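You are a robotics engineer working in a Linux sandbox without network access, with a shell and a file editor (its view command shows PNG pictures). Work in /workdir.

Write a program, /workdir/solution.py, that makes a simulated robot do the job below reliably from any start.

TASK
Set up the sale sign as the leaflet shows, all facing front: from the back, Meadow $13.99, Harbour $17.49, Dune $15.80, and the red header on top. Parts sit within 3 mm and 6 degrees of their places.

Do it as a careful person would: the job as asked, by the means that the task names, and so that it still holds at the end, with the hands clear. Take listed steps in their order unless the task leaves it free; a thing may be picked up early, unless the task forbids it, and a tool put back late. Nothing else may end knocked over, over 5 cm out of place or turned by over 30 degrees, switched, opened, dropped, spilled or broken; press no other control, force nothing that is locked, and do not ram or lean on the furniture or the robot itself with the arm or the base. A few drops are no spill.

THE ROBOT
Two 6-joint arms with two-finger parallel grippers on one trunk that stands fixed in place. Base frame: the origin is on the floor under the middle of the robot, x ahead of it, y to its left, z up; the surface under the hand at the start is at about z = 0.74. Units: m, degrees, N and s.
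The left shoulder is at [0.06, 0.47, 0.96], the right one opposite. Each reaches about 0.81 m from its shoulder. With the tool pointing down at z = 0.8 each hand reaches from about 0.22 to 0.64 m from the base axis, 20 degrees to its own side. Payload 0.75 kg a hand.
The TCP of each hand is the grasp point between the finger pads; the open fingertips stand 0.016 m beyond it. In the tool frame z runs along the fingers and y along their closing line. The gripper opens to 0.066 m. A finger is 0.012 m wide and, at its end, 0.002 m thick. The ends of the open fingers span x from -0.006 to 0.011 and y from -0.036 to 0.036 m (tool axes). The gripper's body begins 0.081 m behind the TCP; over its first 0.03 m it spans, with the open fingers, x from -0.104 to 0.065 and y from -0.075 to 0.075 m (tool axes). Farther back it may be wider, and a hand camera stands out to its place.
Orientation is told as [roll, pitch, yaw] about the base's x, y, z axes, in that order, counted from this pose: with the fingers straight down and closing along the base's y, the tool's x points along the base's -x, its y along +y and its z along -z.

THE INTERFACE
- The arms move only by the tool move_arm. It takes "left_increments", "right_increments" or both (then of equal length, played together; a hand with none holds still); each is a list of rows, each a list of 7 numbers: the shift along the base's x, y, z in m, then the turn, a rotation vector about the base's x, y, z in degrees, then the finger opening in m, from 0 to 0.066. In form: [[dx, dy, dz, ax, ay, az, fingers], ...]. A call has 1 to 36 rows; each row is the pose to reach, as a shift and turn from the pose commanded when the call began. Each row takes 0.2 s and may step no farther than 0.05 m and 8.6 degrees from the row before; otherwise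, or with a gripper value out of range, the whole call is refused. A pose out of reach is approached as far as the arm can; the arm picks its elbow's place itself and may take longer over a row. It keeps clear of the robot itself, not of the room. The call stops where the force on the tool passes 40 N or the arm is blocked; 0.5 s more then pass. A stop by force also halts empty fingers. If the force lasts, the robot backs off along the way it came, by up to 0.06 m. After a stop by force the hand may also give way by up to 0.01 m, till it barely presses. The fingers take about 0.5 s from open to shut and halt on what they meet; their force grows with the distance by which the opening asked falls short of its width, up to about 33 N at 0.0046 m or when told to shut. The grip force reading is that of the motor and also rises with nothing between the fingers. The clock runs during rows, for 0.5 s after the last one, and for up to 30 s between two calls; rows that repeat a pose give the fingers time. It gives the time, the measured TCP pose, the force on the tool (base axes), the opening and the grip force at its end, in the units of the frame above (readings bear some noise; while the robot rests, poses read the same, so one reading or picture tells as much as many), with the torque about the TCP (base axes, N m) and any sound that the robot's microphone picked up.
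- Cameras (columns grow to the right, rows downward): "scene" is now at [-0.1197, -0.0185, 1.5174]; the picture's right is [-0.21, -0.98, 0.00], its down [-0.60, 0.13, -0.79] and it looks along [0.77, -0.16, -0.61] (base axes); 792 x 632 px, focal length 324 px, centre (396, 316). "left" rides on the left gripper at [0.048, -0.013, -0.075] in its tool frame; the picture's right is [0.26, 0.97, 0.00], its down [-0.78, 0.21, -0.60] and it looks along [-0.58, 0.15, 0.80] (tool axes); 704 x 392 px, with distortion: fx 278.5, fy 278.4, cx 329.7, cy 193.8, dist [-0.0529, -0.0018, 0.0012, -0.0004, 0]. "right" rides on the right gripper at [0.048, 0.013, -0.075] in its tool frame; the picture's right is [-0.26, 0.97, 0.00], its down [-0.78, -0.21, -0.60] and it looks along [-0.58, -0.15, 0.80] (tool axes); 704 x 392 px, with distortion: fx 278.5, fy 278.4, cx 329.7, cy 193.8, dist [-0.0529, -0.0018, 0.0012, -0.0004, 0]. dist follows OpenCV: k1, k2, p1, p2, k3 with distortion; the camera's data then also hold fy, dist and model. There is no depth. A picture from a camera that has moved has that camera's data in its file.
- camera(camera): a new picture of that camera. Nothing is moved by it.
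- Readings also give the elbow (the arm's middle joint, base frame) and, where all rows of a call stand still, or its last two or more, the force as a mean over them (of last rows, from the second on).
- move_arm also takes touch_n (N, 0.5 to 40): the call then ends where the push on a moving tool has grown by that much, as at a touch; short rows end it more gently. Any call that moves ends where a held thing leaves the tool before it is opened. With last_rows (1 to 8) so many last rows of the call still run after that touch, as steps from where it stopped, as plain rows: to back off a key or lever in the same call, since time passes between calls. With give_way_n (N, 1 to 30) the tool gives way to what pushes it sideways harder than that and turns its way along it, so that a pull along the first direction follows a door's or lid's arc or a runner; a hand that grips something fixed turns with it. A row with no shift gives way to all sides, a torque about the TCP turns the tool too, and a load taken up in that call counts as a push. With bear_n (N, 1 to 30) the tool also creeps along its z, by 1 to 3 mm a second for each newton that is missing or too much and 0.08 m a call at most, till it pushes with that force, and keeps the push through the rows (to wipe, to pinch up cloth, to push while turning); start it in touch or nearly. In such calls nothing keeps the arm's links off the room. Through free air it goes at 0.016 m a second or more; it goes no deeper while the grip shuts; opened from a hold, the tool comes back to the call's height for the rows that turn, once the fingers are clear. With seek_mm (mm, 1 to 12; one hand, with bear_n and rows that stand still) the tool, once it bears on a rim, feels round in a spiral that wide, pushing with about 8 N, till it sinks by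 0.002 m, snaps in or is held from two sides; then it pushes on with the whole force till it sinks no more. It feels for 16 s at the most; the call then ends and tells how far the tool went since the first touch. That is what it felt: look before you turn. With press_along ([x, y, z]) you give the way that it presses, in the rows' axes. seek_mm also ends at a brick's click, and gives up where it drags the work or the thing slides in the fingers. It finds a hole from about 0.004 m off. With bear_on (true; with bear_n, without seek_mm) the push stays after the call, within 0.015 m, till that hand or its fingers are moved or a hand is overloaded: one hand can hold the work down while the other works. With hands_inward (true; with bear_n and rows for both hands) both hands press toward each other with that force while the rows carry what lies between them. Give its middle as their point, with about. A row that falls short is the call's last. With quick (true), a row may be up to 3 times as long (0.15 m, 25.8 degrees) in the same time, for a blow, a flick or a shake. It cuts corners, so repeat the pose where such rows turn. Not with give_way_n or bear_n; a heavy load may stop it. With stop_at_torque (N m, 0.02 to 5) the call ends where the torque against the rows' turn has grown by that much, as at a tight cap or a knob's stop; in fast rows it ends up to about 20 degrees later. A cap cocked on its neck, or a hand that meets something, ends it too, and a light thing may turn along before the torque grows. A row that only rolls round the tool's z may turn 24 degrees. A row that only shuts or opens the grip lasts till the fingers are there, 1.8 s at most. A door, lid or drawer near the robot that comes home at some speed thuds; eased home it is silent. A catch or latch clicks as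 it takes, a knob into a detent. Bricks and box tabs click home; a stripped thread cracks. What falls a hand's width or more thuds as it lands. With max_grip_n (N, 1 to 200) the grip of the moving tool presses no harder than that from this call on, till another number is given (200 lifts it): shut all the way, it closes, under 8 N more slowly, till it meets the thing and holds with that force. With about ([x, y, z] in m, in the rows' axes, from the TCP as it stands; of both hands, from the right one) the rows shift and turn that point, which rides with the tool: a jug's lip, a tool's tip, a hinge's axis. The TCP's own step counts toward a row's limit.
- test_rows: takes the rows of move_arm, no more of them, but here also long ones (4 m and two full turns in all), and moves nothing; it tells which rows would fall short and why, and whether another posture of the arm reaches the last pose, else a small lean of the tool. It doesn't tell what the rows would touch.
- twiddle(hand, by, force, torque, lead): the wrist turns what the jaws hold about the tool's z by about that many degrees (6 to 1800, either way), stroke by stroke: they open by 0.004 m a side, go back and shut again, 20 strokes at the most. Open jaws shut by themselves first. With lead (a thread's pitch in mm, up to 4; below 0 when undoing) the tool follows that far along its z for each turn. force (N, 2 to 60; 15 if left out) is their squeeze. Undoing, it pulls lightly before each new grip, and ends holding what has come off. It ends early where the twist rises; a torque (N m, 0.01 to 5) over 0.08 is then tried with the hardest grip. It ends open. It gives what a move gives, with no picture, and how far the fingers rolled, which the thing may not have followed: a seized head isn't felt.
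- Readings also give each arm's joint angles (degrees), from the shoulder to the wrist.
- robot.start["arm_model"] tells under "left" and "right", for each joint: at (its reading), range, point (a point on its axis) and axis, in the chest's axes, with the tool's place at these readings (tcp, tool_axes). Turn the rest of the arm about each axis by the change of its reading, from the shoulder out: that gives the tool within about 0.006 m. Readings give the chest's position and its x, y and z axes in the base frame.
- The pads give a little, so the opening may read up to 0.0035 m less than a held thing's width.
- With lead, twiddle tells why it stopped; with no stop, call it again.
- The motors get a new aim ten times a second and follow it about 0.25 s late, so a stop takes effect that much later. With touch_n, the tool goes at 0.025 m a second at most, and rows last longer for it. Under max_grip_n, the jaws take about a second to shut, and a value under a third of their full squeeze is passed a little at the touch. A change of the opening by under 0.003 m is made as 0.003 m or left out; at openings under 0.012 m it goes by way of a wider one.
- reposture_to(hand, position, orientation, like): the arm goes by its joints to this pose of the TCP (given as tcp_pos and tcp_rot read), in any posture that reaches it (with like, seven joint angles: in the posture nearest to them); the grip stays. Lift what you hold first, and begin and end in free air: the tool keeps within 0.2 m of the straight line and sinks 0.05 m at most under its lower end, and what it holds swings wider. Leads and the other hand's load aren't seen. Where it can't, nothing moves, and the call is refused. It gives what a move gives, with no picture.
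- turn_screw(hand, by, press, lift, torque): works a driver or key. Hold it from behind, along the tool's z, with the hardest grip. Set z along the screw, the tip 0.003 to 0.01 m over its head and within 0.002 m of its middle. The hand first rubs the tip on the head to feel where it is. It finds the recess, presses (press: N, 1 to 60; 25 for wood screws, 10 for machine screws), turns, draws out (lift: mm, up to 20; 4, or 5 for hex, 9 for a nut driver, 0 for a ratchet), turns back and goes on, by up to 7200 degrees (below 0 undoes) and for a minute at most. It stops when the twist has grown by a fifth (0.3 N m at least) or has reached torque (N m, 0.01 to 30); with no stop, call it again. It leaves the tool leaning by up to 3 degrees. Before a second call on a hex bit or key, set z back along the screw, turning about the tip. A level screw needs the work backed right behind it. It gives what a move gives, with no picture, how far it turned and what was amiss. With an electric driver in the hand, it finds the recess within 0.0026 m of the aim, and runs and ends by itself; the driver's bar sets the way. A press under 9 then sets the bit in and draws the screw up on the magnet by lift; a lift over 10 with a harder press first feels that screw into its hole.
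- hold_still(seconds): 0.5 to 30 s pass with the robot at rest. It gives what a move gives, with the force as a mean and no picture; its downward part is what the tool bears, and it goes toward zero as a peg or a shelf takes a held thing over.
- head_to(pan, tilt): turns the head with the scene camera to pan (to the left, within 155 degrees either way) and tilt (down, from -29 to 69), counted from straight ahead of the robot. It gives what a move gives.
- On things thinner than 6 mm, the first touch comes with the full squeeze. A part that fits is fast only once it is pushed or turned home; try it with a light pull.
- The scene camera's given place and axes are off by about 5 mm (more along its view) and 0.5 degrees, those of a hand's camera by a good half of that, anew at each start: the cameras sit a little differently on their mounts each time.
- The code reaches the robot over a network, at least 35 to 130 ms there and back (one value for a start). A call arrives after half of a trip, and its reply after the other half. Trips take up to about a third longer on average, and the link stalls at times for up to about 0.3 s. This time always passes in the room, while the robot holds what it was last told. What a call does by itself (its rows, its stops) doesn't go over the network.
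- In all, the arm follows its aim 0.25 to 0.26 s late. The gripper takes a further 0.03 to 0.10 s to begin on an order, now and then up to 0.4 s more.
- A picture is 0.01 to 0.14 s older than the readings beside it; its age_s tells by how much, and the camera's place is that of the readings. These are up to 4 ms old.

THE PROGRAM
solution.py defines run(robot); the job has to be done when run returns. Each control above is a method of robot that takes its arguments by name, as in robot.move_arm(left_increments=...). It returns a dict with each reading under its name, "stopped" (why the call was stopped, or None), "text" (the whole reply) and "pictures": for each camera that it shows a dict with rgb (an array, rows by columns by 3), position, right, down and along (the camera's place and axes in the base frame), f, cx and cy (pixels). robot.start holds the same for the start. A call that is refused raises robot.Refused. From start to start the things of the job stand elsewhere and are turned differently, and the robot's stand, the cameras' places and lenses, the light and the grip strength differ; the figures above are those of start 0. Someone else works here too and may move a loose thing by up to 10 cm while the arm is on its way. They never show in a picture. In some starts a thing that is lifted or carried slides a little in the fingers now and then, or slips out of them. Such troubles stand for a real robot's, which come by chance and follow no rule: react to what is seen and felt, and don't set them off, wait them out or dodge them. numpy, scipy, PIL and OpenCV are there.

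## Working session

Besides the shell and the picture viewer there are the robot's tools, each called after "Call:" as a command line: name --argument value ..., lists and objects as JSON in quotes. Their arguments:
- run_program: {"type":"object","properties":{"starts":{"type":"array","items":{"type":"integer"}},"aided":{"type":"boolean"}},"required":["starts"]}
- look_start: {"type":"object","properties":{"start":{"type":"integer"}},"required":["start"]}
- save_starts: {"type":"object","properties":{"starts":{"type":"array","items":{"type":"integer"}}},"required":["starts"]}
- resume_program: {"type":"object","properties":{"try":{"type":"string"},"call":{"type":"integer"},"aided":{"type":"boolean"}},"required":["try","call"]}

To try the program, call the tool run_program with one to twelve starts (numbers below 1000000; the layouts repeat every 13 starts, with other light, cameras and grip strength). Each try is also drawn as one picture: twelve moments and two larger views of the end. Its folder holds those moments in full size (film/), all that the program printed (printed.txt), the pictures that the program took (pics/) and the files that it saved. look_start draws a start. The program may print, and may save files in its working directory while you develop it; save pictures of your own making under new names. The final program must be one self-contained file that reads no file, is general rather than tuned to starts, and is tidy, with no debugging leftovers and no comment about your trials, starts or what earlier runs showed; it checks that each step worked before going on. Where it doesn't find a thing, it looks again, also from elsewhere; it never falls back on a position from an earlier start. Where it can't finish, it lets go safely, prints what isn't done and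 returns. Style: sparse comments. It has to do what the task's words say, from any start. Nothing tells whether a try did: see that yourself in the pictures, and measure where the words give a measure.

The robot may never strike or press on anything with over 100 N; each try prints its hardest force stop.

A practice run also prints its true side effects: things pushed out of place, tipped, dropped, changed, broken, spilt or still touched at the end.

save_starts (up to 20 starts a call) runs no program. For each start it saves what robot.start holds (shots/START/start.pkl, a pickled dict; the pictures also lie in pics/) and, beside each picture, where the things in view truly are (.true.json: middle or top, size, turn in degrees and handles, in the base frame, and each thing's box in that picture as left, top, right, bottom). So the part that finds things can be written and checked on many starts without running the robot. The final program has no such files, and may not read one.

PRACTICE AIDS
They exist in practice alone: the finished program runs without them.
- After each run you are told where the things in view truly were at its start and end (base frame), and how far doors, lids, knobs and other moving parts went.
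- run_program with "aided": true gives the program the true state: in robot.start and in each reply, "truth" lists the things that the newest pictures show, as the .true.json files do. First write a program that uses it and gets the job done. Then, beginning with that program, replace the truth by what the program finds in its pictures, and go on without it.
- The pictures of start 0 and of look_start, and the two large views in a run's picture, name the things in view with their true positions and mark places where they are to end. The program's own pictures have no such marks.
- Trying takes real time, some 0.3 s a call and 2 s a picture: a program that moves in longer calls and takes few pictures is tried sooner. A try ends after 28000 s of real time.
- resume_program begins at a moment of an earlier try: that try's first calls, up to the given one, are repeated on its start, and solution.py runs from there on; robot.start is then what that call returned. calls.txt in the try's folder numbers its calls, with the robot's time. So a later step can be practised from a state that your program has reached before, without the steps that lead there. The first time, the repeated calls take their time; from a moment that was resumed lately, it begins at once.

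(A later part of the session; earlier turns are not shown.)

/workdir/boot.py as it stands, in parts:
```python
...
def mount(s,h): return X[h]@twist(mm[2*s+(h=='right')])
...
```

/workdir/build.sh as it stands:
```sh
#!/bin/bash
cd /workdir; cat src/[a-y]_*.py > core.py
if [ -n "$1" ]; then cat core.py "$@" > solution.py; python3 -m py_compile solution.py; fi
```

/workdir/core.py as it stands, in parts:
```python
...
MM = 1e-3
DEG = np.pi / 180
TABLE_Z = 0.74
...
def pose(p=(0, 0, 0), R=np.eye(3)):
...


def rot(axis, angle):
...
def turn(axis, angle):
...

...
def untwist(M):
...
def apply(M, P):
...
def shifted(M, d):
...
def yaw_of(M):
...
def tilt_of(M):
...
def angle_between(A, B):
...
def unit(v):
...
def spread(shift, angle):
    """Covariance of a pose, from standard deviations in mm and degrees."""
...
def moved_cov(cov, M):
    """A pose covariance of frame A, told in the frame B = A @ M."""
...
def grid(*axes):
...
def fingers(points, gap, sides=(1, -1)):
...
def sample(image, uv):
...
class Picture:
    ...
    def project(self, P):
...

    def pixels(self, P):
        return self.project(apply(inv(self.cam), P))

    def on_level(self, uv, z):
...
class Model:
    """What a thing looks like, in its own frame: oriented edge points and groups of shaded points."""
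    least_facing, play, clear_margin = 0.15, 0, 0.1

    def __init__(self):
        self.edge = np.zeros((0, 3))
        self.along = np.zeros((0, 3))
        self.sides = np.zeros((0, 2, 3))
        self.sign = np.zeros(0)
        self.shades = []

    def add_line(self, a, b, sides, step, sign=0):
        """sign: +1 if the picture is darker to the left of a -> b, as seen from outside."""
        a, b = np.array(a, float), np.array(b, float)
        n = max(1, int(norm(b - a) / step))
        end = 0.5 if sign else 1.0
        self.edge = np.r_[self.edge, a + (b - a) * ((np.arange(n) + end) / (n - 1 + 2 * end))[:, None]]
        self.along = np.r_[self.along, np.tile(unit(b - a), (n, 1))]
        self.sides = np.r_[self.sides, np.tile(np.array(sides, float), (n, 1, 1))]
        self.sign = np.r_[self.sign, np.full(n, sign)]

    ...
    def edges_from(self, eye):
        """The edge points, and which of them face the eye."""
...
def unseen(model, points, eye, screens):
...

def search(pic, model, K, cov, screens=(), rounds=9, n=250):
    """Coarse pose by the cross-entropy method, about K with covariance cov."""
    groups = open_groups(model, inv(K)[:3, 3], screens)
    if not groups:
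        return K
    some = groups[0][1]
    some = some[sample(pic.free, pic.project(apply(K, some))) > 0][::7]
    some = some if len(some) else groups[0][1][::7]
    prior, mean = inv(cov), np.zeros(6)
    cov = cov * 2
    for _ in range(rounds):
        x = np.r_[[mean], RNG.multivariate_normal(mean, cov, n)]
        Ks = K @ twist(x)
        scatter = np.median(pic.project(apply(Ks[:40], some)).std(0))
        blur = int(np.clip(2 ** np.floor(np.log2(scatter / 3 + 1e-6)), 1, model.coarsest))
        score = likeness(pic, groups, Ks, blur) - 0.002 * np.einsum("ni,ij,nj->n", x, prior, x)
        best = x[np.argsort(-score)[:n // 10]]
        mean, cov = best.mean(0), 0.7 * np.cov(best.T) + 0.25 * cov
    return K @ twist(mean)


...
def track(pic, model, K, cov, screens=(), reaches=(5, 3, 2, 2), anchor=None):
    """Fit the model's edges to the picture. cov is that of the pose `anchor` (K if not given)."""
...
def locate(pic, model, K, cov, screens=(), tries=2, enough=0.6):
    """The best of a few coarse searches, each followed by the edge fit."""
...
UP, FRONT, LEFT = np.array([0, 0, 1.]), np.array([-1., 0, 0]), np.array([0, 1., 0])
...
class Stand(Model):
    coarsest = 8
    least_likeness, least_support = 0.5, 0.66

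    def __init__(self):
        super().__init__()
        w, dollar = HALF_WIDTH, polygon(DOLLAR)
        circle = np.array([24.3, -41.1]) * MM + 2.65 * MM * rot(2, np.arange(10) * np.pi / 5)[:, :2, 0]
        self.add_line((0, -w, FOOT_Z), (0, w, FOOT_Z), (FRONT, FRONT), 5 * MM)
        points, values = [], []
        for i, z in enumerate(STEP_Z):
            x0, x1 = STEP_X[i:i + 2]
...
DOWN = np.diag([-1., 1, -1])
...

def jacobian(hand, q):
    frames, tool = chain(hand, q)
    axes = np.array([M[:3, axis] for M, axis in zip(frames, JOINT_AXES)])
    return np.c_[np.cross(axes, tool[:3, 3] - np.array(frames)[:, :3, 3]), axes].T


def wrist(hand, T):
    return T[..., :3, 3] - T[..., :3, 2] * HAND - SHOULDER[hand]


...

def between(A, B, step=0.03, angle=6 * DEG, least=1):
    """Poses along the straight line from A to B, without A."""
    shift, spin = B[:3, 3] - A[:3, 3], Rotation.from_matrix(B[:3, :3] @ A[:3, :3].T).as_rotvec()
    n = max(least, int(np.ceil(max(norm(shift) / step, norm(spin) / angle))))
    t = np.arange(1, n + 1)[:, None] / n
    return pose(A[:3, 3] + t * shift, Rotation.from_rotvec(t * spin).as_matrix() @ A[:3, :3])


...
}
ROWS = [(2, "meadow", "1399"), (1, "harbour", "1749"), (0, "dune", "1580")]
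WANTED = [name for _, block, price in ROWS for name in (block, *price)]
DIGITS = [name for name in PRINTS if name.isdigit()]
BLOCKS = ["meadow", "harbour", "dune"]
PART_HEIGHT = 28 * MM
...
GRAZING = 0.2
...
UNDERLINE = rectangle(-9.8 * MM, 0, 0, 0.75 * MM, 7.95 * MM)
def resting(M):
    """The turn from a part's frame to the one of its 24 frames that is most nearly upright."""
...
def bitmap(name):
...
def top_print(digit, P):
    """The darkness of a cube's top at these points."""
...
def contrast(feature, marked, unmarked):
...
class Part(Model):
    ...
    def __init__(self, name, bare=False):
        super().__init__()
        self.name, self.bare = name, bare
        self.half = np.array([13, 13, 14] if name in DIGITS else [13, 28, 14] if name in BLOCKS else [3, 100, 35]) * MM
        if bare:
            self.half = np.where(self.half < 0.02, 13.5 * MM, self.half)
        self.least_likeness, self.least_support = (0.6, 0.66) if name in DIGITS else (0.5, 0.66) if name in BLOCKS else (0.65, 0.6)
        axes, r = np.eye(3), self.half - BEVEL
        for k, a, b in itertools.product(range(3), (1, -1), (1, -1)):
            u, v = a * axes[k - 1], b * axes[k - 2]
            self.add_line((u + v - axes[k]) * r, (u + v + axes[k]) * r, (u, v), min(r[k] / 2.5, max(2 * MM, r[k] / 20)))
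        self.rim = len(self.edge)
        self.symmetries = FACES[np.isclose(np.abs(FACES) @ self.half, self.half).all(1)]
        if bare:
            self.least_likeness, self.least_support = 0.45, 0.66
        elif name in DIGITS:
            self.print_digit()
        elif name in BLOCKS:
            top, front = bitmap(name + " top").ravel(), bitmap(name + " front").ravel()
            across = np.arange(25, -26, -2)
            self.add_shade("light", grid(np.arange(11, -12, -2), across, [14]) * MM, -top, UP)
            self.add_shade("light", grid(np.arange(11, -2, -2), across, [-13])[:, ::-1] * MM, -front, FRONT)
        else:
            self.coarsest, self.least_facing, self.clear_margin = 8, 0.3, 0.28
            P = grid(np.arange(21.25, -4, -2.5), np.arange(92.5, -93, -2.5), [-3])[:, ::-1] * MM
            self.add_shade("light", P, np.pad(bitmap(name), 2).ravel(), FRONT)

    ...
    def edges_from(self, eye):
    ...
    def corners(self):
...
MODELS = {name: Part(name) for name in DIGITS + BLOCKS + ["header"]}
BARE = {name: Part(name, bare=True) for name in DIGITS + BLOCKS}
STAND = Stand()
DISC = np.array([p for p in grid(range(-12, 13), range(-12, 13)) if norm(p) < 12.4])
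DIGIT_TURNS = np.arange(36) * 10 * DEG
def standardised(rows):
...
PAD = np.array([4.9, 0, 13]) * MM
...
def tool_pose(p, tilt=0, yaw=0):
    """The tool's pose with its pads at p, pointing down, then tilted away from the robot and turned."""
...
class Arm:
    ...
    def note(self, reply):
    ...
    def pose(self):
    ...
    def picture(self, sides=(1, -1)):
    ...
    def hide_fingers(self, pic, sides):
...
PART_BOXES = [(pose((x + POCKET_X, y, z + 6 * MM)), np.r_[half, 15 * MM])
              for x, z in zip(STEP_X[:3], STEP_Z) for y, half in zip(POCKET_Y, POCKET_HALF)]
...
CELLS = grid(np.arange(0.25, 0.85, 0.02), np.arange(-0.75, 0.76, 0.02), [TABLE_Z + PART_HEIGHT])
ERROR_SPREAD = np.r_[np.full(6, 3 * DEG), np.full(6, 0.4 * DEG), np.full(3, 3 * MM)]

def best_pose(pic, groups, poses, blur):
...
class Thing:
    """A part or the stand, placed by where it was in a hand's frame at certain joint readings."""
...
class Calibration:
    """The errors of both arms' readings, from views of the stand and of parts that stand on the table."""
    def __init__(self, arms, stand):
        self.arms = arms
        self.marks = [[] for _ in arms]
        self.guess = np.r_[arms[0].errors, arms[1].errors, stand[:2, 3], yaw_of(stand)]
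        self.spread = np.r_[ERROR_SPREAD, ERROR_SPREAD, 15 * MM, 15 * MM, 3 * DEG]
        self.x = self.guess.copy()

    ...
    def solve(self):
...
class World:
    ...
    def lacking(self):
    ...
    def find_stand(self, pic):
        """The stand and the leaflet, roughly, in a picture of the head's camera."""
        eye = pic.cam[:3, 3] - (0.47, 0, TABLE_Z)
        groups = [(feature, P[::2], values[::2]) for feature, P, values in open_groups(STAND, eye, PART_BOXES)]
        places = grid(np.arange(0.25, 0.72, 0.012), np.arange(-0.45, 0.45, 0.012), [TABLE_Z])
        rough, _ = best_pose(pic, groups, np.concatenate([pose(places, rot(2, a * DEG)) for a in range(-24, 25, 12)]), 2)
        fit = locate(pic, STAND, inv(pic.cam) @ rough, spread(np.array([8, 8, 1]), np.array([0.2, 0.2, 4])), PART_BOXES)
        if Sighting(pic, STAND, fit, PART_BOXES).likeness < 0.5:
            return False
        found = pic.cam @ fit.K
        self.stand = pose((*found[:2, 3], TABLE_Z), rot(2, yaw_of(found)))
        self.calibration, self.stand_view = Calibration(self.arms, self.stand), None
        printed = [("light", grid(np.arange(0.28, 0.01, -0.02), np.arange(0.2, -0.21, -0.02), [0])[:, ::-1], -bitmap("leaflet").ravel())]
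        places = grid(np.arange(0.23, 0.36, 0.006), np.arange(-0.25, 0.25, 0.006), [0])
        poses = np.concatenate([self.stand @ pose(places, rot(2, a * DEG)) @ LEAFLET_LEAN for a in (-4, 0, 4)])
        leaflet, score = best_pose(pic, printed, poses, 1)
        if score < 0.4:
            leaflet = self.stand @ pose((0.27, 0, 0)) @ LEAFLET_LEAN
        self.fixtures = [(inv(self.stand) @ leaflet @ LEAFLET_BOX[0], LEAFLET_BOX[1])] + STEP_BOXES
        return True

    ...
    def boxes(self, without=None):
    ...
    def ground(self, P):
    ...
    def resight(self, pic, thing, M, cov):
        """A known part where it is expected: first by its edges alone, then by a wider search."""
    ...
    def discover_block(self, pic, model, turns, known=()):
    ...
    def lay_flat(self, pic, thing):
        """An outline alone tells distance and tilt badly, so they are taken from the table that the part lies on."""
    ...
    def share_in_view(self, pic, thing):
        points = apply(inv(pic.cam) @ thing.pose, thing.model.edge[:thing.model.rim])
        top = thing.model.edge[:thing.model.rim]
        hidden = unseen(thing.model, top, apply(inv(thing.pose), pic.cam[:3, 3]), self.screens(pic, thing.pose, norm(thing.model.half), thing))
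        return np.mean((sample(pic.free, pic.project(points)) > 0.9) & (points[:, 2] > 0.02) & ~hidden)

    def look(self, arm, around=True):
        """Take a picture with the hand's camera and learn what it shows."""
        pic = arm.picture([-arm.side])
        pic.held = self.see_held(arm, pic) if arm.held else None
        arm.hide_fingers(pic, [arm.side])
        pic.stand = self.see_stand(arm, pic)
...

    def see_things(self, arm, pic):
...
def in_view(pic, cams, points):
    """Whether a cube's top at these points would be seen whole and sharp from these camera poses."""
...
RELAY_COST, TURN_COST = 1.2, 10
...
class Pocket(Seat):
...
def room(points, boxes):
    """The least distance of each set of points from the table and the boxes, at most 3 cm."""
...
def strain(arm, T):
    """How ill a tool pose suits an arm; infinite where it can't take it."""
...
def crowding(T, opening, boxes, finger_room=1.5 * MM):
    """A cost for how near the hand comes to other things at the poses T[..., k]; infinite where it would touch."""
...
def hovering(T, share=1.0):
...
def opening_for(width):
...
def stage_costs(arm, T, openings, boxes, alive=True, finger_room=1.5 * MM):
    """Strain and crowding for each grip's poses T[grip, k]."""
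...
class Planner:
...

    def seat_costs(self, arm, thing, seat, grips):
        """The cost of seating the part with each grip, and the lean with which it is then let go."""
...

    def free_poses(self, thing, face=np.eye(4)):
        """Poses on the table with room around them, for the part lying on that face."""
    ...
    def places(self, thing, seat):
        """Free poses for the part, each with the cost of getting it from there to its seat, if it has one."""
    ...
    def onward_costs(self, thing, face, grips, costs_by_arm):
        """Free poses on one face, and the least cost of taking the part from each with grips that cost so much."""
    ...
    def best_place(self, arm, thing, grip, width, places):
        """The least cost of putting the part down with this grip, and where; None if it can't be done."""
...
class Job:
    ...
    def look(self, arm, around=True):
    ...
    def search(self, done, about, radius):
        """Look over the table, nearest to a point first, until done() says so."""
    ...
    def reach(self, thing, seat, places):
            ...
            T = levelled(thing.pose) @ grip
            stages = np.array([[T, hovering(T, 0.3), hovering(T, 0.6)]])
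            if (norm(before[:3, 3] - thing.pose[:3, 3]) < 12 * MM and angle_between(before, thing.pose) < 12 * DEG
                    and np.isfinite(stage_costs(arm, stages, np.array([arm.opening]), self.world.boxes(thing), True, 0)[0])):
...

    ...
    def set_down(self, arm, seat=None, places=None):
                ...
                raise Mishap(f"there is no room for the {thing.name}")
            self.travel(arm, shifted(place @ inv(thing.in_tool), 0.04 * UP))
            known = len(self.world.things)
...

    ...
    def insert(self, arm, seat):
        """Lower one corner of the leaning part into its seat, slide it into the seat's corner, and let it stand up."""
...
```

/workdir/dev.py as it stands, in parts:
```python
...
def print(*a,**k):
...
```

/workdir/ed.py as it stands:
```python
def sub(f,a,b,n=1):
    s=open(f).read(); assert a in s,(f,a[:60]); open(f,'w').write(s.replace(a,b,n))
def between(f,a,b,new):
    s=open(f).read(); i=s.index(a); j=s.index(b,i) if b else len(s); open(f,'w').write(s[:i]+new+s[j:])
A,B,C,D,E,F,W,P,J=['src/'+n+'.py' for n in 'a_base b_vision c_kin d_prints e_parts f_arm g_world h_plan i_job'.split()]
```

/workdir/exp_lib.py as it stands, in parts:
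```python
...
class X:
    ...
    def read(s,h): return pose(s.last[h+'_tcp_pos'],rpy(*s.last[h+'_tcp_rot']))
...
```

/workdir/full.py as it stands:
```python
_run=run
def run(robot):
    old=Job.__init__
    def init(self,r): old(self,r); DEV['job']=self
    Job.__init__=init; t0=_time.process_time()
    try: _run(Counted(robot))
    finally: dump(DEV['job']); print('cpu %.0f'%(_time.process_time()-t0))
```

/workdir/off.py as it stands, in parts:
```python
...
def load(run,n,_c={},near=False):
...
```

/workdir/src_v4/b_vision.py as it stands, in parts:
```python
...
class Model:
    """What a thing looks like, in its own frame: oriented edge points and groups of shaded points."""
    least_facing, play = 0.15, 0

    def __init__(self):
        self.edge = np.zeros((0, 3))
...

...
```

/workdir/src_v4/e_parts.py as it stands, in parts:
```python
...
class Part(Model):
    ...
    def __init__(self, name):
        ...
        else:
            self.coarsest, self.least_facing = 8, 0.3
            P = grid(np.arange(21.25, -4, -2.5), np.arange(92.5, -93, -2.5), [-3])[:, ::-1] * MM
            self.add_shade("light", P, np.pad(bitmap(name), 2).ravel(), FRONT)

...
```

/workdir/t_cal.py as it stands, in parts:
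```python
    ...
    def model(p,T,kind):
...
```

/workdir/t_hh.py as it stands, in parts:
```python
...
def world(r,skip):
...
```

```bash
cd /workdir; awk 'length>120 {print FILENAME":"FNR": "$0}' src/*.py | sed 's/^src\///; s/_[a-z]*\.py//' ; grep -n jacobian *.py | grep -v "^core\|^solution" | head -3
```

```text
a:48:     return np.asarray(P, float) @ np.swapaxes(M[..., :3, :3], -1, -2) + (M[..., None, :3, 3] if np.ndim(P) > 1 else M[..., :3, 3])
b:57:         P = (hull[:, None, None] + (hull[None] - hull[:, None])[:, :, None] * np.linspace(0, 1, 7)[:, None]).reshape(-1, 3)
c:61:     forwards = [-0.15, -0.15 + 2.27 * upper - 0.4 * hand, -0.64 + 1.7 * fore + 1.76 * hand, -0.15, -0.14 + 0.4 * hand, -0.12]
c:62:     backwards = [0.15, 0.42 + 5 * upper + 3.93 * fore + 0.9 * hand, -0.12 + 2.82 * fore + 1.77 * hand, 0.15, 0.27 + 1.15 * hand, 0.12]
e:31:     line = np.clip((UNDERLINE[2, :2] - UNDERLINE.mean(0)[:2] - np.abs(P[..., :2] - UNDERLINE.mean(0)[:2])) / MM + 0.5, 0, 1)
e:50:         self.least_likeness, self.least_support = (0.6, 0.66) if name in DIGITS else (0.5, 0.66) if name in BLOCKS else (0.65, 0.6)
e:111:         return groups or [contrast("edges", [P[outline | (low > GRAZING)]], [(P + d * out)[outline] for d in (-3, 3, 6)])]
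e:146: DIGIT_VIEWS = standardised(np.array([[top_print(digit, DISC @ rot(2, a)[:2, :2] * MM) for a in DIGIT_TURNS] for digit in DIGITS]))
e:158:     good = (sample(pic.free, uv) > 0.99) & (local[..., 2] > 0.45 * distance) & (distance < radius) & (eye[2] - P[..., 2] > 0.33 * distance)
e:181:                 guess.append((DIGITS[i], pose(P[tuple(peak + shifts[s])] - PART_HEIGHT / 2 * UP, rot(2, DIGIT_TURNS[a]))))
e:205:     count, _, stats, centres = cv2.connectedComponentsWithStats((pic.feature(name, 1) * pic.free > 0.4).astype(np.uint8))
f:142:             self.note(self.robot.reposture_to(hand=self.hand, position=aim[:3, 3].tolist(), orientation=angles.tolist()))
g:56:         cov = inv(fit.info + np.eye(6)) + moved_cov(spread(1, 0.3), in_tool) + spread(0.3, 0.1 if height is None else 0.5)
g:70:                 r = np.stack([D[..., 0, 3], D[..., 1, 3], D[..., 2, 3] - height, D[..., 2, 1], -D[..., 2, 0], D[..., 1, 0]], -1)
g:79:             self.x -= np.linalg.solve((J * w) @ J.T + np.diag(self.spread ** -2), J @ (w * r) + (self.x - self.guess) / self.spread ** 2)
g:111:         rough, _ = best_pose(pic, groups, np.concatenate([pose(places, rot(2, a * DEG)) for a in range(-24, 25, 12)]), 2)
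g:118:         printed = [("light", grid(np.arange(0.28, 0.01, -0.02), np.arange(0.2, -0.21, -0.02), [0])[:, ::-1], -bitmap("leaflet").ravel())]
g:190:         if ((sample(pic.free, pic.project(points)) > 0.9) & (norm(points, axis=1) < 0.3) & (points[:, 2] > 0.02)).sum() < 200:
g:193:         screens = [(inv(self.stand) @ thing.pose, thing.model.half - 1.2 * MM * bool(thing.seat)) for thing in self.things
g:200:                 fit = max(fit, locate(pic, model, K, moved_cov(spread(shift, angle), lever), screens, 1), key=lambda f: f.support)
g:204:         """Measure how the held part sits in the fingers. It can slide and pivot there, but stays square between them."""
g:207:             cov = moved_cov(spread(np.array([3 * slip, 0.4, 3 * slip]), np.array([1, 4 * slip, 1])), pose(-PAD) @ thing.in_tool)
g:211:             if (sighting.good or sighting.fit.support > 0.85) and norm(apply(error, PAD) - PAD) < 2 * MM and angle_between(error, np.eye(4)) < 6 * DEG:
g:224:         best = max((track(pic, thing.model, K, spread(2, 0.7), reaches=(8, 5, 3, 2, 2)) for K in guesses), key=lambda fit: fit.support)
g:234:                 found += self.discover_block(pic, MODELS[name], turn(2, np.array([-25, 25, 0, -65, 65, 180, 130, -130]) * DEG), places)
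g:238:         return abs(apply(sighting.pose, sighting.model.corners())[:, 2].min() - self.ground(sighting.pose[:3, 3])) < 14 * MM
g:244:                     cov = moved_cov(spread(np.array([8, 8, 3]), np.array([2, 2, 18])), pose(R=rot(2, -yaw_of(M @ resting(M))) @ M[:3, :3]))
g:258:                 return norm(p - pic.cam[:3, 3]) < 0.27 and all(norm(p - thing.pose[:3, 3]) > 22 * MM for thing in self.things)
g:275:         best = turns[np.argmax(thing.votes + 0.02 * turns[:, :, 2] @ thing.pose[2, :3] + 0.002 * np.trace(turns, axis1=1, axis2=2))]
g:283:             M = pose(eye + (M[:3, 3] - eye) * (eye[2] - TABLE_Z - np.abs(M[2, :3]) @ thing.model.half) / (eye[2] - M[2, 3]), M[:3, :3])
g:289:         hidden = unseen(thing.model, top, apply(inv(thing.pose), pic.cam[:3, 3]), self.screens(pic, thing.pose, norm(thing.model.half), thing))
g:314:             fitting = [s for s in here if s.good and (s.model is thing.model or s.clear and not s.model.bare and not thing.seat)]
g:345:         shift, ray = thing.pose[:3, 3] - place[:3, 3], unit(thing.pose[:3, :3] @ apply(inv(thing.in_tool), thing.arm.mount[:3, 3]))
g:346:         return max(norm(np.cross(shift, ray)) / (2.2 * MM), abs(shift @ ray) / (4 * MM), angle_between(place, thing.pose) / (4.5 * DEG))
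g:351:         return np.all(np.abs(offset) < np.maximum(seat.half, 0.013) + [0, 0, 0.01]) and (seat.name != "header" or tilt_of(thing.pose) < 25 * DEG)
h:25:         return self.pose @ pose(corner + np.array([back, -side * across, height]) * MM + self.depth * UP, R) @ pose(-corner)
h:69:         return -9 < height < 1.5 and -2.8 < back < 1 and abs(far[0]) < 3.2 and abs(across + 1.1) < (2.1 if tries < 2 else 6)
h:134:             width = 2 * hy * np.cos(skew) + (0.01 + 0.04 * np.abs(np.sin(skew)) if thin else 0.01 * np.abs(np.sin(skew)))
h:135:             cost = 0.6 * tilt ** 2 + 0.3 * np.maximum(-tilt, 0) + 40 * (depth.max() - depth) + (2 if thin else 15) * np.abs(along)
h:173:             cost = cost + stage_costs(arm, self.world.stand @ stages @ grips[:, None], openings, boxes, least > cost + 0.3, 0.5 * MM)
h:183:         free = (room(outline, self.world.boxes(thing)) > 0.024) & (outline[..., 0] > 0.25).all(1) & (np.abs(outline[..., 1]) < 0.46).all(1)
h:189:             level, hanging = (self.free_poses(thing, face) for face in (resting(thing.pose), pose(R=thing.in_tool[:3, :3].T @ DOWN)))
h:199:                 poses, onward = map(np.concatenate, zip((poses, onward), self.onward_costs(thing, face, grips, [costs, costs])))
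h:222:         costs = onward + strain(arm, np.stack([T, hovering(T)], 1)).max(1) + 0.3 * norm(poses[:, :3, 3] - thing.pose[:3, 3], axis=1)
h:225:             total = costs[some] + crowding(np.stack([T[some], hovering(T[some], 0.4)], 1), opening_for(width), self.world.boxes(thing))
h:231:         """The best way to take a part: its cost, the arm, the grip, its width, and whether it goes straight to the seat."""
h:244:                     cost = taking[i] + RELAY_COST + self.best_place(arm, thing, grips.held[i], grips.widths[i], places)[0]
h:281:             back, height, tilt, yaw = grid(np.arange(0, 0.21, 0.025), [0.06, 0.09, 0.12], np.arange(6, 55, 12) * DEG, np.arange(-30, 31, 15) * DEG).T
h:298:             T = np.concatenate([tool_pose(pads, tilt * DEG, azimuth * share) for tilt in (0, 18) for share in (0.2, 0.8)])
h:300:             gains = in_view(pics[arm], T @ arm.mount, CELLS) @ interest / (1 + norm(T[:, :3, 3] - arm.pose[:3, 3], axis=1))
h:312:         steps = max(norm(np.diff(probe[:, :3, 3], axis=0), axis=1).max() / 0.04, angle_between(probe[:-1], probe[1:]).max() / (7 * DEG))
i:19:         self.pockets = [Pocket(name, row, column) for row, block, price in ROWS for column, name in enumerate([block, *price])]
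i:100:             views = tool_pose(p - out * np.arange(0, 0.2, 0.01)[:, None], tilt * DEG, share * np.arctan2(out[1], out[0]))
i:127:             self.search(lambda: name not in self.world.lacking(), self.world.last_places.get(name, self.world.stand[:3, 3]), 0.1)
i:155:                     and np.isfinite(stage_costs(arm, stages, np.array([arm.opening]), self.world.boxes(thing), True, 0)[0])):
i:180:             _, place = self.plan.best_place(arm, thing, inv(thing.in_tool), width, places or self.plan.places(thing, seat))
i:189:             if len(self.world.things) <= known and np.isfinite(stage_costs(arm, T[None, None], np.array([width]), self.world.boxes(thing))[0]):
i:361:             for seat in sorted(self.pockets, key=lambda s: (-s.row, s.name in DIGITS, side * s.pose[1, 3])) + [self.slot]:
t_fr.py:15:        tau=jacobian(h,q).T@np.r_[r[h+'_force'],r[h+'_moment']]
t_fr3.py:21:    J=jacobian(d['h'],d['q']); C.append(np.r_[rot(2,-d['q'][0])@(J[:3]@r*DEG)*1e3,rot(2,-d['q'][0])@J[3:]@r])
t_mv2.py:9:C=np.array([jacobian(M[i][0],M[i][5])@res[i]*DEG*U for i in np.flatnonzero(k)]); print('cart sd',C.std(0)); print(np.corrcoef(C.T))
```

```bash
cd /workdir; cat > /tmp/tidy.py <<'E'
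import sys; sys.path.insert(0,'/workdir')
from ed import *
import re
for f in (E,F,W,P,J):
    s=open(f).read()
    s=re.sub(r'spread\(np\.array\((\[[^\]]*\])\), np\.array\((\[[^\]]*\])\)\)',r'spread(\1, \2)',s); open(f,'w').write(s)
between(C,"def jacobian","def wrist(","")
sub(A,"    return np.asarray(P, float) @ np.swapaxes(M[..., :3, :3], -1, -2) + (M[..., None, :3, 3] if np.ndim(P) > 1 else M[..., :3, 3])",
"    origin = M[..., None, :3, 3] if np.ndim(P) > 1 else M[..., :3, 3]\n    return np.asarray(P, float) @ np.swapaxes(M[..., :3, :3], -1, -2) + origin")
sub(B,"P = (hull[:, None, None] + (hull[None] - hull[:, None])[:, :, None] * np.linspace(0, 1, 7)[:, None]).reshape(-1, 3)","P = np.linspace(hull[:, None], hull[None], 7).reshape(-1, 3)")
sub(C,"1.76 * hand, -0.15, -0.14","1.76 * hand,\n                -0.15, -0.14 ".rstrip())
sub(C,"1.77 * hand, 0.15, 0.27","1.77 * hand,\n                 0.15, 0.27")
sub(C,"def between(A, B, step=0.03, angle=6 * DEG, least=1):","def between(A, B, step, angle=6 * DEG):")
sub(C,"n = max(least,","n = max(1,")
sub(E,"    line = np.clip((UNDERLINE[2, :2] - UNDERLINE.mean(0)[:2] - np.abs(P[..., :2] - UNDERLINE.mean(0)[:2])) / MM + 0.5, 0, 1)",
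"    middle = UNDERLINE.mean(0)[:2]\n    line = np.clip((UNDERLINE[2, :2] - middle - np.abs(P[..., :2] - middle)) / MM + 0.5, 0, 1)")
sub(E,"        self.least_likeness, self.least_support = (0.6, 0.66) if name in DIGITS else (0.5, 0.66) if name in BLOCKS else (0.65, 0.6)\n","")
sub(E,"            self.least_likeness, self.least_support = 0.45, 0.66\n        elif name in DIGITS:\n","            self.least_likeness = 0.45\n        elif name in DIGITS:\n            self.least_likeness = 0.6\n")
sub(E,"            self.coarsest, self.least_facing, self.clear_margin = 8, 0.3, 0.28\n","            self.coarsest, self.least_facing = 8, 0.3\n            self.least_likeness, self.least_support, self.clear_margin = 0.65, 0.6, 0.28\n")
sub(B,"    least_facing, play, clear_margin = 0.15, 0, 0.1\n","    least_facing, play = 0.15, 0\n    least_likeness, least_support, clear_margin = 0.5, 0.66, 0.1\n")
sub(B,"    coarsest = 8\n    least_likeness, least_support = 0.5, 0.66\n","    coarsest = 8\n")
sub(E,'''        return groups or [contrast("edges", [P[outline | (low > GRAZING)]], [(P + d * out)[outline] for d in (-3, 3, 6)])]''',
'''        beside = [(P + d * out)[outline] for d in (-3, 3, 6)]
        return groups or [contrast("edges", [P[outline | (low > GRAZING)]], beside)]''')
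sub(E,"DIGIT_VIEWS = standardised(np.array([[top_print(digit, DISC @ rot(2, a)[:2, :2] * MM) for a in DIGIT_TURNS] for digit in DIGITS]))",
"DIGIT_VIEWS = standardised(np.array([[top_print(digit, DISC @ rot(2, a)[:2, :2] * MM) for a in DIGIT_TURNS]\n                                     for digit in DIGITS]))")
sub(E,"    good = (sample(pic.free, uv) > 0.99) & (local[..., 2] > 0.45 * distance) & (distance < radius) & (eye[2] - P[..., 2] > 0.33 * distance)",
"    good = ((sample(pic.free, uv) > 0.99) & (distance < radius)\n            & (local[..., 2] > 0.45 * distance) & (eye[2] - P[..., 2] > 0.33 * distance))")
sub(E,"                guess.append((DIGITS[i], pose(P[tuple(peak + shifts[s])] - PART_HEIGHT / 2 * UP, rot(2, DIGIT_TURNS[a]))))",
"                middle = P[tuple(peak + shifts[s])] - PART_HEIGHT / 2 * UP\n                guess.append((DIGITS[i], pose(middle, rot(2, DIGIT_TURNS[a]))))")
sub(E,"    count, _, stats, centres = cv2","    _, _, stats, centres = cv2")
sub(F,'''            self.note(self.robot.reposture_to(hand=self.hand, position=aim[:3, 3].tolist(), orientation=angles.tolist()))
            self.aim = aim
        except self.robot.Refused:
            pass
''','''            reply = self.robot.reposture_to(hand=self.hand, position=aim[:3, 3].tolist(), orientation=angles.tolist())
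        except self.robot.Refused:
            return
        self.note(reply)
        self.aim = aim
''')
sub(W,"        cov = inv(fit.info + np.eye(6)) + moved_cov(spread(1, 0.3), in_tool) + spread(0.3, 0.1 if height is None else 0.5)",
"        noise = moved_cov(spread(1, 0.3), in_tool) + spread(0.3, 0.1 if height is None else 0.5)\n        cov = inv(fit.info + np.eye(6)) + noise")
sub(W,"                r = np.stack([D[..., 0, 3], D[..., 1, 3], D[..., 2, 3] - height, D[..., 2, 1], -D[..., 2, 0], D[..., 1, 0]], -1)",
"                r = np.stack([D[..., 0, 3], D[..., 1, 3], D[..., 2, 3] - height,\n                              D[..., 2, 1], -D[..., 2, 0], D[..., 1, 0]], -1)")
sub(W,"            self.x -= np.linalg.solve((J * w) @ J.T + np.diag(self.spread ** -2), J @ (w * r) + (self.x - self.guess) / self.spread ** 2)",
"            self.x -= np.linalg.solve((J * w) @ J.T + self.prior, J @ (w * r) + self.prior @ (self.x - self.guess))")
sub(W,"self.spread = np.r_[ERROR_SPREAD, ERROR_SPREAD, 15 * MM, 15 * MM, 3 * DEG]","self.prior = np.diag(np.r_[ERROR_SPREAD, ERROR_SPREAD, 15 * MM, 15 * MM, 3 * DEG] ** -2)")
sub(W,"        rough, _ = best_pose(pic, groups, np.concatenate([pose(places, rot(2, a * DEG)) for a in range(-24, 25, 12)]), 2)",
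"        poses = np.concatenate([pose(places, rot(2, a * DEG)) for a in range(-24, 25, 12)])\n        rough, _ = best_pose(pic, groups, poses, 2)")
sub(W,'''        printed = [("light", grid(np.arange(0.28, 0.01, -0.02), np.arange(0.2, -0.21, -0.02), [0])[:, ::-1], -bitmap("leaflet").ravel())]''',
'''        sheet = grid(np.arange(0.28, 0.01, -0.02), np.arange(0.2, -0.21, -0.02), [0])[:, ::-1]''')
sub(W,"best_pose(pic, printed, poses, 1)",'best_pose(pic, [("light", sheet, -bitmap("leaflet").ravel())], poses, 1)')
sub(B,"    def pixels(self, P):\n        return self.project(apply(inv(self.cam), P))\n",
'''    def shows(self, P):
        """Which points, told in the camera's frame, lie in the open part of the picture."""
        return (sample(self.free, self.project(P)) > 0.9) & (P[:, 2] > 0.02)
''')
sub(W,"if ((sample(pic.free, pic.project(points)) > 0.9) & (norm(points, axis=1) < 0.3) & (points[:, 2] > 0.02)).sum() < 200:","if (pic.shows(points) & (norm(points, axis=1) < 0.3)).sum() < 200:")
sub(W,"* bool(thing.seat)) for thing in self.things\n                   if norm","* bool(thing.seat))\n                   for thing in self.things if norm")
sub(W,"                fit = max(fit, locate(pic, model, K, moved_cov(spread(shift, angle), lever), screens, 1), key=lambda f: f.support)",
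"                other = locate(pic, model, K, moved_cov(spread(shift, angle), lever), screens, 1)\n                fit = max(fit, other, key=lambda fit: fit.support)")
sub(W,"Measure how the held part sits in the fingers. It can slide and pivot there, but stays square between them.","Measure how the held part sits in the fingers. It can slide and pivot, but stays square between them.")
sub(W,"            if (sighting.good or sighting.fit.support > 0.85) and norm(apply(error, PAD) - PAD) < 2 * MM and angle_between(error, np.eye(4)) < 6 * DEG:",
"            square = norm(apply(error, PAD) - PAD) < 2 * MM and angle_between(error, np.eye(4)) < 6 * DEG\n            if square and (sighting.good or sighting.fit.support > 0.85):")
sub(W,"        best = max((track(pic, thing.model, K, spread(2, 0.7), reaches=(8, 5, 3, 2, 2)) for K in guesses), key=lambda fit: fit.support)",
"        fits = [track(pic, thing.model, K, spread(2, 0.7), reaches=(8, 5, 3, 2, 2)) for K in guesses]\n        best = max(fits, key=lambda fit: fit.support)")
sub(W,"                found += self.discover_block(pic, MODELS[name], turn(2, np.array([-25, 25, 0, -65, 65, 180, 130, -130]) * DEG), places)",
"                found += self.discover_block(pic, MODELS[name], UPRIGHT_TURNS, places)")
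sub(W,"ERROR_SPREAD = ","UPRIGHT_TURNS = turn(2, np.array([-25, 25, 0, -65, 65, 180, 130, -130]) * DEG)\nERROR_SPREAD = ")
sub(W,"        return abs(apply(sighting.pose, sighting.model.corners())[:, 2].min() - self.ground(sighting.pose[:3, 3])) < 14 * MM",
"        lowest = apply(sighting.pose, sighting.model.corners())[:, 2].min()\n        return abs(lowest - self.ground(sighting.pose[:3, 3])) < 14 * MM")
sub(W,"                    cov = moved_cov(spread([8, 8, 3], [2, 2, 18]), pose(R=rot(2, -yaw_of(M @ resting(M))) @ M[:3, :3]))",
"                    face = pose(R=rot(2, -yaw_of(M @ resting(M))) @ M[:3, :3])\n                    cov = moved_cov(spread([8, 8, 3], [2, 2, 18]), face)")
sub(W,"                return norm(p - pic.cam[:3, 3]) < 0.27 and all(norm(p - thing.pose[:3, 3]) > 22 * MM for thing in self.things)",
"                return norm(p - pic.cam[:3, 3]) < 0.27 and all(norm(p - t.pose[:3, 3]) > 22 * MM for t in self.things)")
sub(W,"        best = turns[np.argmax(thing.votes + 0.02 * turns[:, :, 2] @ thing.pose[2, :3] + 0.002 * np.trace(turns, axis1=1, axis2=2))]",
"        upright, unchanged = turns[:, :, 2] @ thing.pose[2, :3], np.trace(turns, axis1=1, axis2=2)\n        best = turns[np.argmax(thing.votes + 0.02 * upright + 0.002 * unchanged)]")
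sub(W,"            M = pose(eye + (M[:3, 3] - eye) * (eye[2] - TABLE_Z - np.abs(M[2, :3]) @ thing.model.half) / (eye[2] - M[2, 3]), M[:3, :3])\n            thing.place(thing.arm, inv(thing.arm.pose) @ M)",
"            ray, height = M[:3, 3] - eye, TABLE_Z + np.abs(M[2, :3]) @ thing.model.half\n            thing.place(thing.arm, inv(thing.arm.pose) @ shifted(M, ray * (height - M[2, 3]) / ray[2]))")
between(W,"        points = apply(inv(pic.cam) @ thing.pose, thing.model.edge","    def look(",'''        model, K = thing.model, inv(pic.cam) @ thing.pose
        screens, edge = self.screens(pic, thing.pose, norm(model.half), thing), model.edge[:model.rim]
        return np.mean(pic.shows(apply(K, edge)) & ~unseen(model, edge, inv(K)[:3, 3], screens))

''')
sub(W,"            fitting = [s for s in here if s.good and (s.model is thing.model or s.clear and not s.model.bare and not thing.seat)]",
"            fitting = [s for s in here\n                       if s.good and (s.model is thing.model or s.clear and not s.model.bare and not thing.seat)]")
sub(W,"        shift, ray = thing.pose[:3, 3] - place[:3, 3], unit(thing.pose[:3, :3] @ apply(inv(thing.in_tool), thing.arm.mount[:3, 3]))\n",
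"        shift, angle = thing.pose[:3, 3] - place[:3, 3], angle_between(place, thing.pose)\n        ray = unit(thing.pose[:3, :3] @ apply(inv(thing.in_tool), thing.arm.mount[:3, 3]))\n")
sub(W,"angle_between(place, thing.pose) / (4.5 * DEG))","angle / (4.5 * DEG))")
sub(W,'''        return np.all(np.abs(offset) < np.maximum(seat.half, 0.013) + [0, 0, 0.01]) and (seat.name != "header" or tilt_of(thing.pose) < 25 * DEG)''',
'''        near = np.all(np.abs(offset) < np.maximum(seat.half, 0.013) + [0, 0, 0.01])
        return near and (seat.name != "header" or tilt_of(thing.pose) < 25 * DEG)''')
sub(P,"        return self.pose @ pose(corner + np.array([back, -side * across, height]) * MM + self.depth * UP, R) @ pose(-corner)",
"        shift = np.array([back, -side * across, height]) * MM + self.depth * UP\n        return self.pose @ pose(corner + shift, R) @ pose(-corner)")
sub(P,"        return -9 < height < 1.5 and -2.8 < back < 1 and abs(far[0]) < 3.2 and abs(across + 1.1) < (2.1 if tries < 2 else 6)",
"        play = 2.1 if tries < 2 else 6\n        return -9 < height < 1.5 and -2.8 < back < 1 and abs(far[0]) < 3.2 and abs(across + 1.1) < play")
sub(P,"(0.01 + 0.04 * np.abs(np.sin(skew)) if thin else 0.01 * np.abs(np.sin(skew)))","0.01 * thin + (0.04 if thin else 0.01) * np.abs(np.sin(skew))")
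sub(P,"            cost = 0.6 * tilt ** 2 + 0.3 * np.maximum(-tilt, 0) + 40 * (depth.max() - depth) + (2 if thin else 15) * np.abs(along)",
"            cost = (0.6 * tilt ** 2 + 0.3 * np.maximum(-tilt, 0) + 40 * (depth.max() - depth)\n                    + (2 if thin else 15) * np.abs(along))")
sub(P,"            cost = cost + stage_costs(arm, self.world.stand @ stages @ grips[:, None], openings, boxes, least > cost + 0.3, 0.5 * MM)",
"            T = self.world.stand @ stages @ grips[:, None]\n            cost = cost + stage_costs(arm, T, openings, boxes, least > cost + 0.3, 0.5 * MM)")
sub(P,"        free = (room(outline, self.world.boxes(thing)) > 0.024) & (outline[..., 0] > 0.25).all(1) & (np.abs(outline[..., 1]) < 0.46).all(1)\n        return poses[free] @ inv(face)",
"        on_table = ((outline[..., 0] > 0.25) & (np.abs(outline[..., 1]) < 0.46)).all(1)\n        return poses[on_table & (room(outline, self.world.boxes(thing)) > 0.024)] @ inv(face)")
sub(P,"            level, hanging = (self.free_poses(thing, face) for face in (resting(thing.pose), pose(R=thing.in_tool[:3, :3].T @ DOWN)))",
"            level = self.free_poses(thing, resting(thing.pose))\n            hanging = self.free_poses(thing, pose(R=thing.in_tool[:3, :3].T @ DOWN))")
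sub(P,"                poses, onward = map(np.concatenate, zip((poses, onward), self.onward_costs(thing, face, grips, [costs, costs])))",
"                more_poses, more_onward = self.onward_costs(thing, face, grips, [costs, costs])\n                poses, onward = np.r_[poses, more_poses], np.r_[onward, more_onward]")
sub(P,"        costs = onward + strain(arm, np.stack([T, hovering(T)], 1)).max(1) + 0.3 * norm(poses[:, :3, 3] - thing.pose[:3, 3], axis=1)",
"        distance = norm(poses[:, :3, 3] - thing.pose[:3, 3], axis=1)\n        costs = onward + strain(arm, np.stack([T, hovering(T)], 1)).max(1) + 0.3 * distance")
sub(P,"            total = costs[some] + crowding(np.stack([T[some], hovering(T[some], 0.4)], 1), opening_for(width), self.world.boxes(thing))",
"            stages = np.stack([T[some], hovering(T[some], 0.4)], 1)\n            total = costs[some] + crowding(stages, opening_for(width), self.world.boxes(thing))")
sub(P,"The best way to take a part: its cost, the arm, the grip, its width, and whether it goes straight to the seat.","The best way to take a part: cost, arm, grip, width, and whether it goes straight to the seat.")
sub(P,"                    cost = taking[i] + RELAY_COST + self.best_place(arm, thing, grips.held[i], grips.widths[i], places)[0]\n                    plans.append((cost, arm,",
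"                    onward, _ = self.best_place(arm, thing, grips.held[i], grips.widths[i], places)\n                    plans.append((taking[i] + RELAY_COST + onward, arm,")
sub(P,"[0.06, 0.09, 0.12], np.arange(6, 55, 12) * DEG,","[0.06, 0.09, 0.12],\n                                           np.arange(6, 55, 12) * DEG,")
sub(P,"azimuth * share) for tilt in (0, 18)","azimuth * share)\n                                for tilt in (0, 18)")
sub(P,"            gains = in_view(pics[arm], T @ arm.mount, CELLS) @ interest / (1 + norm(T[:, :3, 3] - arm.pose[:3, 3], axis=1))",
"            distance = norm(T[:, :3, 3] - arm.pose[:3, 3], axis=1)\n            gains = in_view(pics[arm], T @ arm.mount, CELLS) @ interest / (1 + distance)")
sub(P,".max() / 0.04, angle_between(probe",".max() / 0.04,\n                    angle_between(probe")
sub(J,"[Pocket(name, row, column) for row, block, price in ROWS for column","[Pocket(name, row, column)\n                        for row, block, price in ROWS for column")
sub(J,"            views = tool_pose(p - out * np.arange(0, 0.2, 0.01)[:, None], tilt * DEG, share * np.arctan2(out[1], out[0]))",
"            pads = p - out * np.arange(0, 0.2, 0.01)[:, None]\n            views = tool_pose(pads, tilt * DEG, share * np.arctan2(out[1], out[0]))")
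sub(J,"            self.search(lambda: name not in self.world.lacking(), self.world.last_places.get(name, self.world.stand[:3, 3]), 0.1)",
"            about = self.world.last_places.get(name, self.world.stand[:3, 3])\n            self.search(lambda: name not in self.world.lacking(), about, 0.1)")
sub(P,"    def seat_costs(self",'''    def fits(self, arm, thing, stages, opening):
        """Whether the arm can take these poses at the part without touching anything else."""
        return np.isfinite(strain(arm, stages).max() + crowding(stages, opening, self.world.boxes(thing), 0))

    def seat_costs(self''')
sub(J,"            stages = np.array([[T, hovering(T, 0.3), hovering(T, 0.6)]])\n","            stages = np.array([T, hovering(T, 0.3), hovering(T, 0.6)])\n")
sub(J,"and np.isfinite(stage_costs(arm, stages, np.array([arm.opening]), self.world.boxes(thing), True, 0)[0])):","and self.plan.fits(arm, thing, stages, arm.opening)):")
sub(J,"np.isfinite(stage_costs(arm, T[None, None], np.array([width]), self.world.boxes(thing))[0]):","self.plan.fits(arm, thing, T[None], width):")
sub(J,'''            _, place = self.plan.best_place(arm, thing, inv(thing.in_tool), width, places or self.plan.places(thing, seat))
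            if place is None:
                _, place = self.plan.best_place(arm, thing, inv(thing.in_tool), width, self.plan.places(thing, None))
''','''            grip = inv(thing.in_tool)
            _, place = self.plan.best_place(arm, thing, grip, width, places or self.plan.places(thing, seat))
            if place is None:
                _, place = self.plan.best_place(arm, thing, grip, width, self.plan.places(thing, None))
''')
sub(J,"shifted(place @ inv(thing.in_tool), 0.04 * UP))","shifted(place @ grip, 0.04 * UP))")
sub(J,"            for seat in sorted(self.pockets, key=lambda s: (-s.row, s.name in DIGITS, side * s.pose[1, 3])) + [self.slot]:",
"            pockets = sorted(self.pockets, key=lambda seat: (-seat.row, seat.name in DIGITS, side * seat.pose[1, 3]))\n            for seat in pockets + [self.slot]:")
sub(E,"ROWS = [","\nROWS = [") if open(E).read().startswith("ROWS") else None
E
python3 /tmp/tidy.py; ./build.sh dev.py full.py; python3 unused.py; awk 'length>120 {print FILENAME":"FNR": "$0}' src/*.py; grep -n "locate(\|\.pixels(\|\.told" src/*.py | cut -c1-170; grep -n -B3 -A2 "^ROWS" core.py | cut -c1-100
```

```text
def run
arg hidden eye
arg entered tries
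arg nearest M
set()
2085 [74, 0, 0, 0]
src/b_vision.py:29:        self.told = self.cam = pose(data["position"], Rotation.from_matrix(axes).as_matrix())
src/b_vision.py:262:def locate(pic, model, K, cov, screens=(), tries=2, enough=0.6):
src/f_arm.py:56:        self.nominal_mount = self.mount = inv(forward(hand, self.q)) @ Picture(robot.start["pictures"][hand]).told
src/g_world.py:116:        fit = locate(pic, STAND, inv(pic.cam) @ rough, spread([8, 8, 1], [0.2, 0.2, 4]), PART_BOXES)
src/g_world.py:176:        fit = locate(pic, model, K, cov, screens, 1) if coarse else track(pic, model, K, cov, screens, (3, 2, 2, 2))
src/g_world.py:204:                other = locate(pic, model, K, moved_cov(spread(shift, angle), lever), screens, 1)
593-               "111288821111129885001 111256721121127775111",
594-}
595-
596:ROWS = [(2, "meadow", "1399"), (1, "harbour", "1749"), (0, "dune", "1580")]
597-WANTED = [name for _, block, price in ROWS for name in (block, *price)]
598-DIGITS = [name for name in PRINTS if name.isdigit()]
```

```bash
cd /workdir; python3 - <<'E'
from ed import *
between(B,"def locate(","\n\n# -----",'''def locate(pic, model, K, cov, screens):
    """A coarse search, followed by the edge fit."""
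    return track(pic, model, search(pic, model, K, cov, screens), cov * 4, screens, anchor=K)
''')
sub(B,"self.told = self.cam =","self.cam =")
sub(B,"def search(pic, model, K, cov, screens=(), rounds=9, n=250):","def search(pic, model, K, cov, screens, rounds=9, n=250):")
sub(F,"[hand]).told","[hand]).cam")
sub(W,"        fit = locate(pic, STAND, inv(pic.cam) @ rough, spread([8, 8, 1], [0.2, 0.2, 4]), PART_BOXES)\n",
"        fits = [locate(pic, STAND, inv(pic.cam) @ rough, spread([8, 8, 1], [0.2, 0.2, 4]), PART_BOXES) for _ in range(2)]\n        fit = max(fits, key=lambda fit: fit.support)\n")
sub(W,"locate(pic, model, K, cov, screens, 1)","locate(pic, model, K, cov, screens)")
sub(W,"lever), screens, 1)","lever), screens)")
sub(W,"        fits = [locate(pic, STAND, inv(pic.cam) @ rough, spread([8, 8, 1], [0.2, 0.2, 4]), PART_BOXES) for _ in range(2)]\n","        cov = spread([8, 8, 1], [0.2, 0.2, 4])\n        fits = [locate(pic, STAND, inv(pic.cam) @ rough, cov, PART_BOXES) for _ in range(2)]\n")
E
./build.sh dev.py full.py; python3 unused.py; grep -n -A6 "^def locate" core.py; python3 t_plan.py 11 | cut -c1-200; python3 - <<'E'
import sys; sys.path.insert(0,'/workdir')
from off import *
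import types
# smoke test of the vision paths on recorded pictures
from t_plan import world
w,arms=world(4); print(w.stand[:3,3])
for n in (53,54,81,95,224,225):
    pic=load('026_start43',n,near=True); r=pic.r; arm=arms[r['hand']=='right']; arm.q,arm.errors,arm.mount,arm.gap=r['q'],r['errors'],r['mount'],r['gap']
    prev=load('026_start43',n-1).r; w.stand=r['stand']; w.things=[]; w.holder=None; w.calibration=Calibration(arms,w.stand); w.calibration.solve=lambda:0
    for k,M in prev['things']:
        t=Thing(BARE[k] if tilt_of(M)>.6 else MODELS[k],arm,inv(arm.pose)@M); w.things.append(t)
        if t.model.bare: w.lay_flat(load('026_start43',n-1),t)
    arm.hide_fingers(pic,[arm.side]); pic.stand=None
    s=w.see_things(arm,pic); print(n,[(t.name,t.model.bare,(t.pose[:3,3]*1e3).round()) for t in s if t.model.bare],[t.name for t in w.things if t.model.bare])
E
```

```text
def run
arg hidden eye
arg entered tries
arg nearest M
set()
2080 [74, 0, 0, 0]
347:def locate(pic, model, K, cov, screens):
348-    """A coarse search, followed by the edge fit."""
349-    return track(pic, model, search(pic, model, K, cov, screens), cov * 4, screens, anchor=K)
350-
351-
352-# ---------------------------------------------------------------- the stand
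353-
11 12s relays 9 hea: r y-90 t0 d2 a86 m36 c8.0 >(480,-315,40) r y90 t30 d2 a-87 m0 c2.9 l14,0
[ 0.47 -0.11  0.74]
53 [] ['1']
54 [] ['1']
81 [('1', True, array([ 412., -104.,  753.]))] ['1']
95 [('1', True, array([271., 185., 754.]))] ['1']
224 [] ['5']
225 [('5', True, array([356., 353., 753.]))] ['5']
```

```bash
cd /workdir; cat > t_bare.py <<'E'
from off import *
from t_plan import world
import sys
w,arms=world(4); ims=[]
for run,n in [('026_start43',n) for n in (53,54,224,225,234)]+[('026_start44',n) for n in (35,156,221,224)]+[('026_start50',n) for n in (31,39,177)]:
    pic=load(run,n); r=pic.r; arm=arms[r['hand']=='right']; arm.q,arm.errors,arm.mount,arm.gap=r['q'],r['errors'],r['mount'],r['gap']
    prev=load(run,n-1); w.stand=r['stand']; w.things=[]; w.holder=None
    k,M=[(k,M) for k,M in prev.r['things'] if tilt_of(M)>.6][-1]
    t=Thing(BARE[k],arm,inv(arm.pose)@M); w.lay_flat(prev,t)
    s=w.resight(pic,t,t.pose,t.doubt); print(run[-2:],n,'like %.2f sup %.2f n %d'%(s.likeness,s.fit.support,s.fit.count),untwist(inv(t.pose)@s.pose)*U)
    im=pic.raw[...,::-1].copy(); P,keep=t.model.edges_from(inv(s.fit.K)[:3,3]); c=pic.project(s.fit.K[:3,3]).astype(int)
    im=cv2.resize(np.pad(im,((60,60),(60,60),(0,0)))[c[1]:c[1]+120,c[0]:c[0]+120],None,fx=3,fy=3,interpolation=cv2.INTER_CUBIC)
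    for u in pic.project(apply(s.fit.K,P[keep])): cv2.circle(im,tuple(((u-c+60.33)*3).astype(int).tolist()),1,(0,0,255),-1)
    ims.append(im)
cv2.imwrite('v/a.png',np.vstack([np.hstack(ims[i:i+4]) for i in range(0,12,4)]))
E
python3 t_bare.py
```

```text
43 53 like 0.64 sup 0.65 n 84 [-2.34 -8.68  0.55  3.09 -1.12  1.65]
43 54 like 0.73 sup 0.58 n 84 [-1.38 -3.87  5.04  5.73 -1.35 12.01]
43 224 like 0.45 sup 0.83 n 72 [-1.54  4.47 -1.15 -5.32  1.1  -1.01]
43 225 like 0.55 sup 0.94 n 72 [ 0.38 -0.78 -0.98 -1.8   1.44 -3.51]
43 234 like 0.52 sup 0.79 n 84 [ 4.17  4.43  3.33  1.6   2.09 -5.81]
44 35 like 0.04 sup 0.02 n 84 [-0.14  4.55 -0.32  1.32 -1.17  0.7 ]
44 156 like 0.51 sup 0.90 n 72 [-4.7   3.06  0.99 -0.39 -1.25 -3.86]
44 221 like 0.69 sup 0.89 n 72 [-1.16 -3.31  4.29 -6.34  2.39  2.09]
44 224 like 0.45 sup 0.83 n 84 [-1.56  4.48 -0.85  1.28 -1.81  2.09]
50 31 like 0.60 sup 0.90 n 72 [-1.72  5.88  5.99 -7.3  -1.1   2.25]
50 39 like 0.64 sup 0.56 n 64 [ 0.25 13.16  8.65 -2.03 -0.9   0.18]
50 177 like 0.52 sup 0.89 n 84 [-0.88  1.35  0.   -3.45  2.71 -1.6 ]
```

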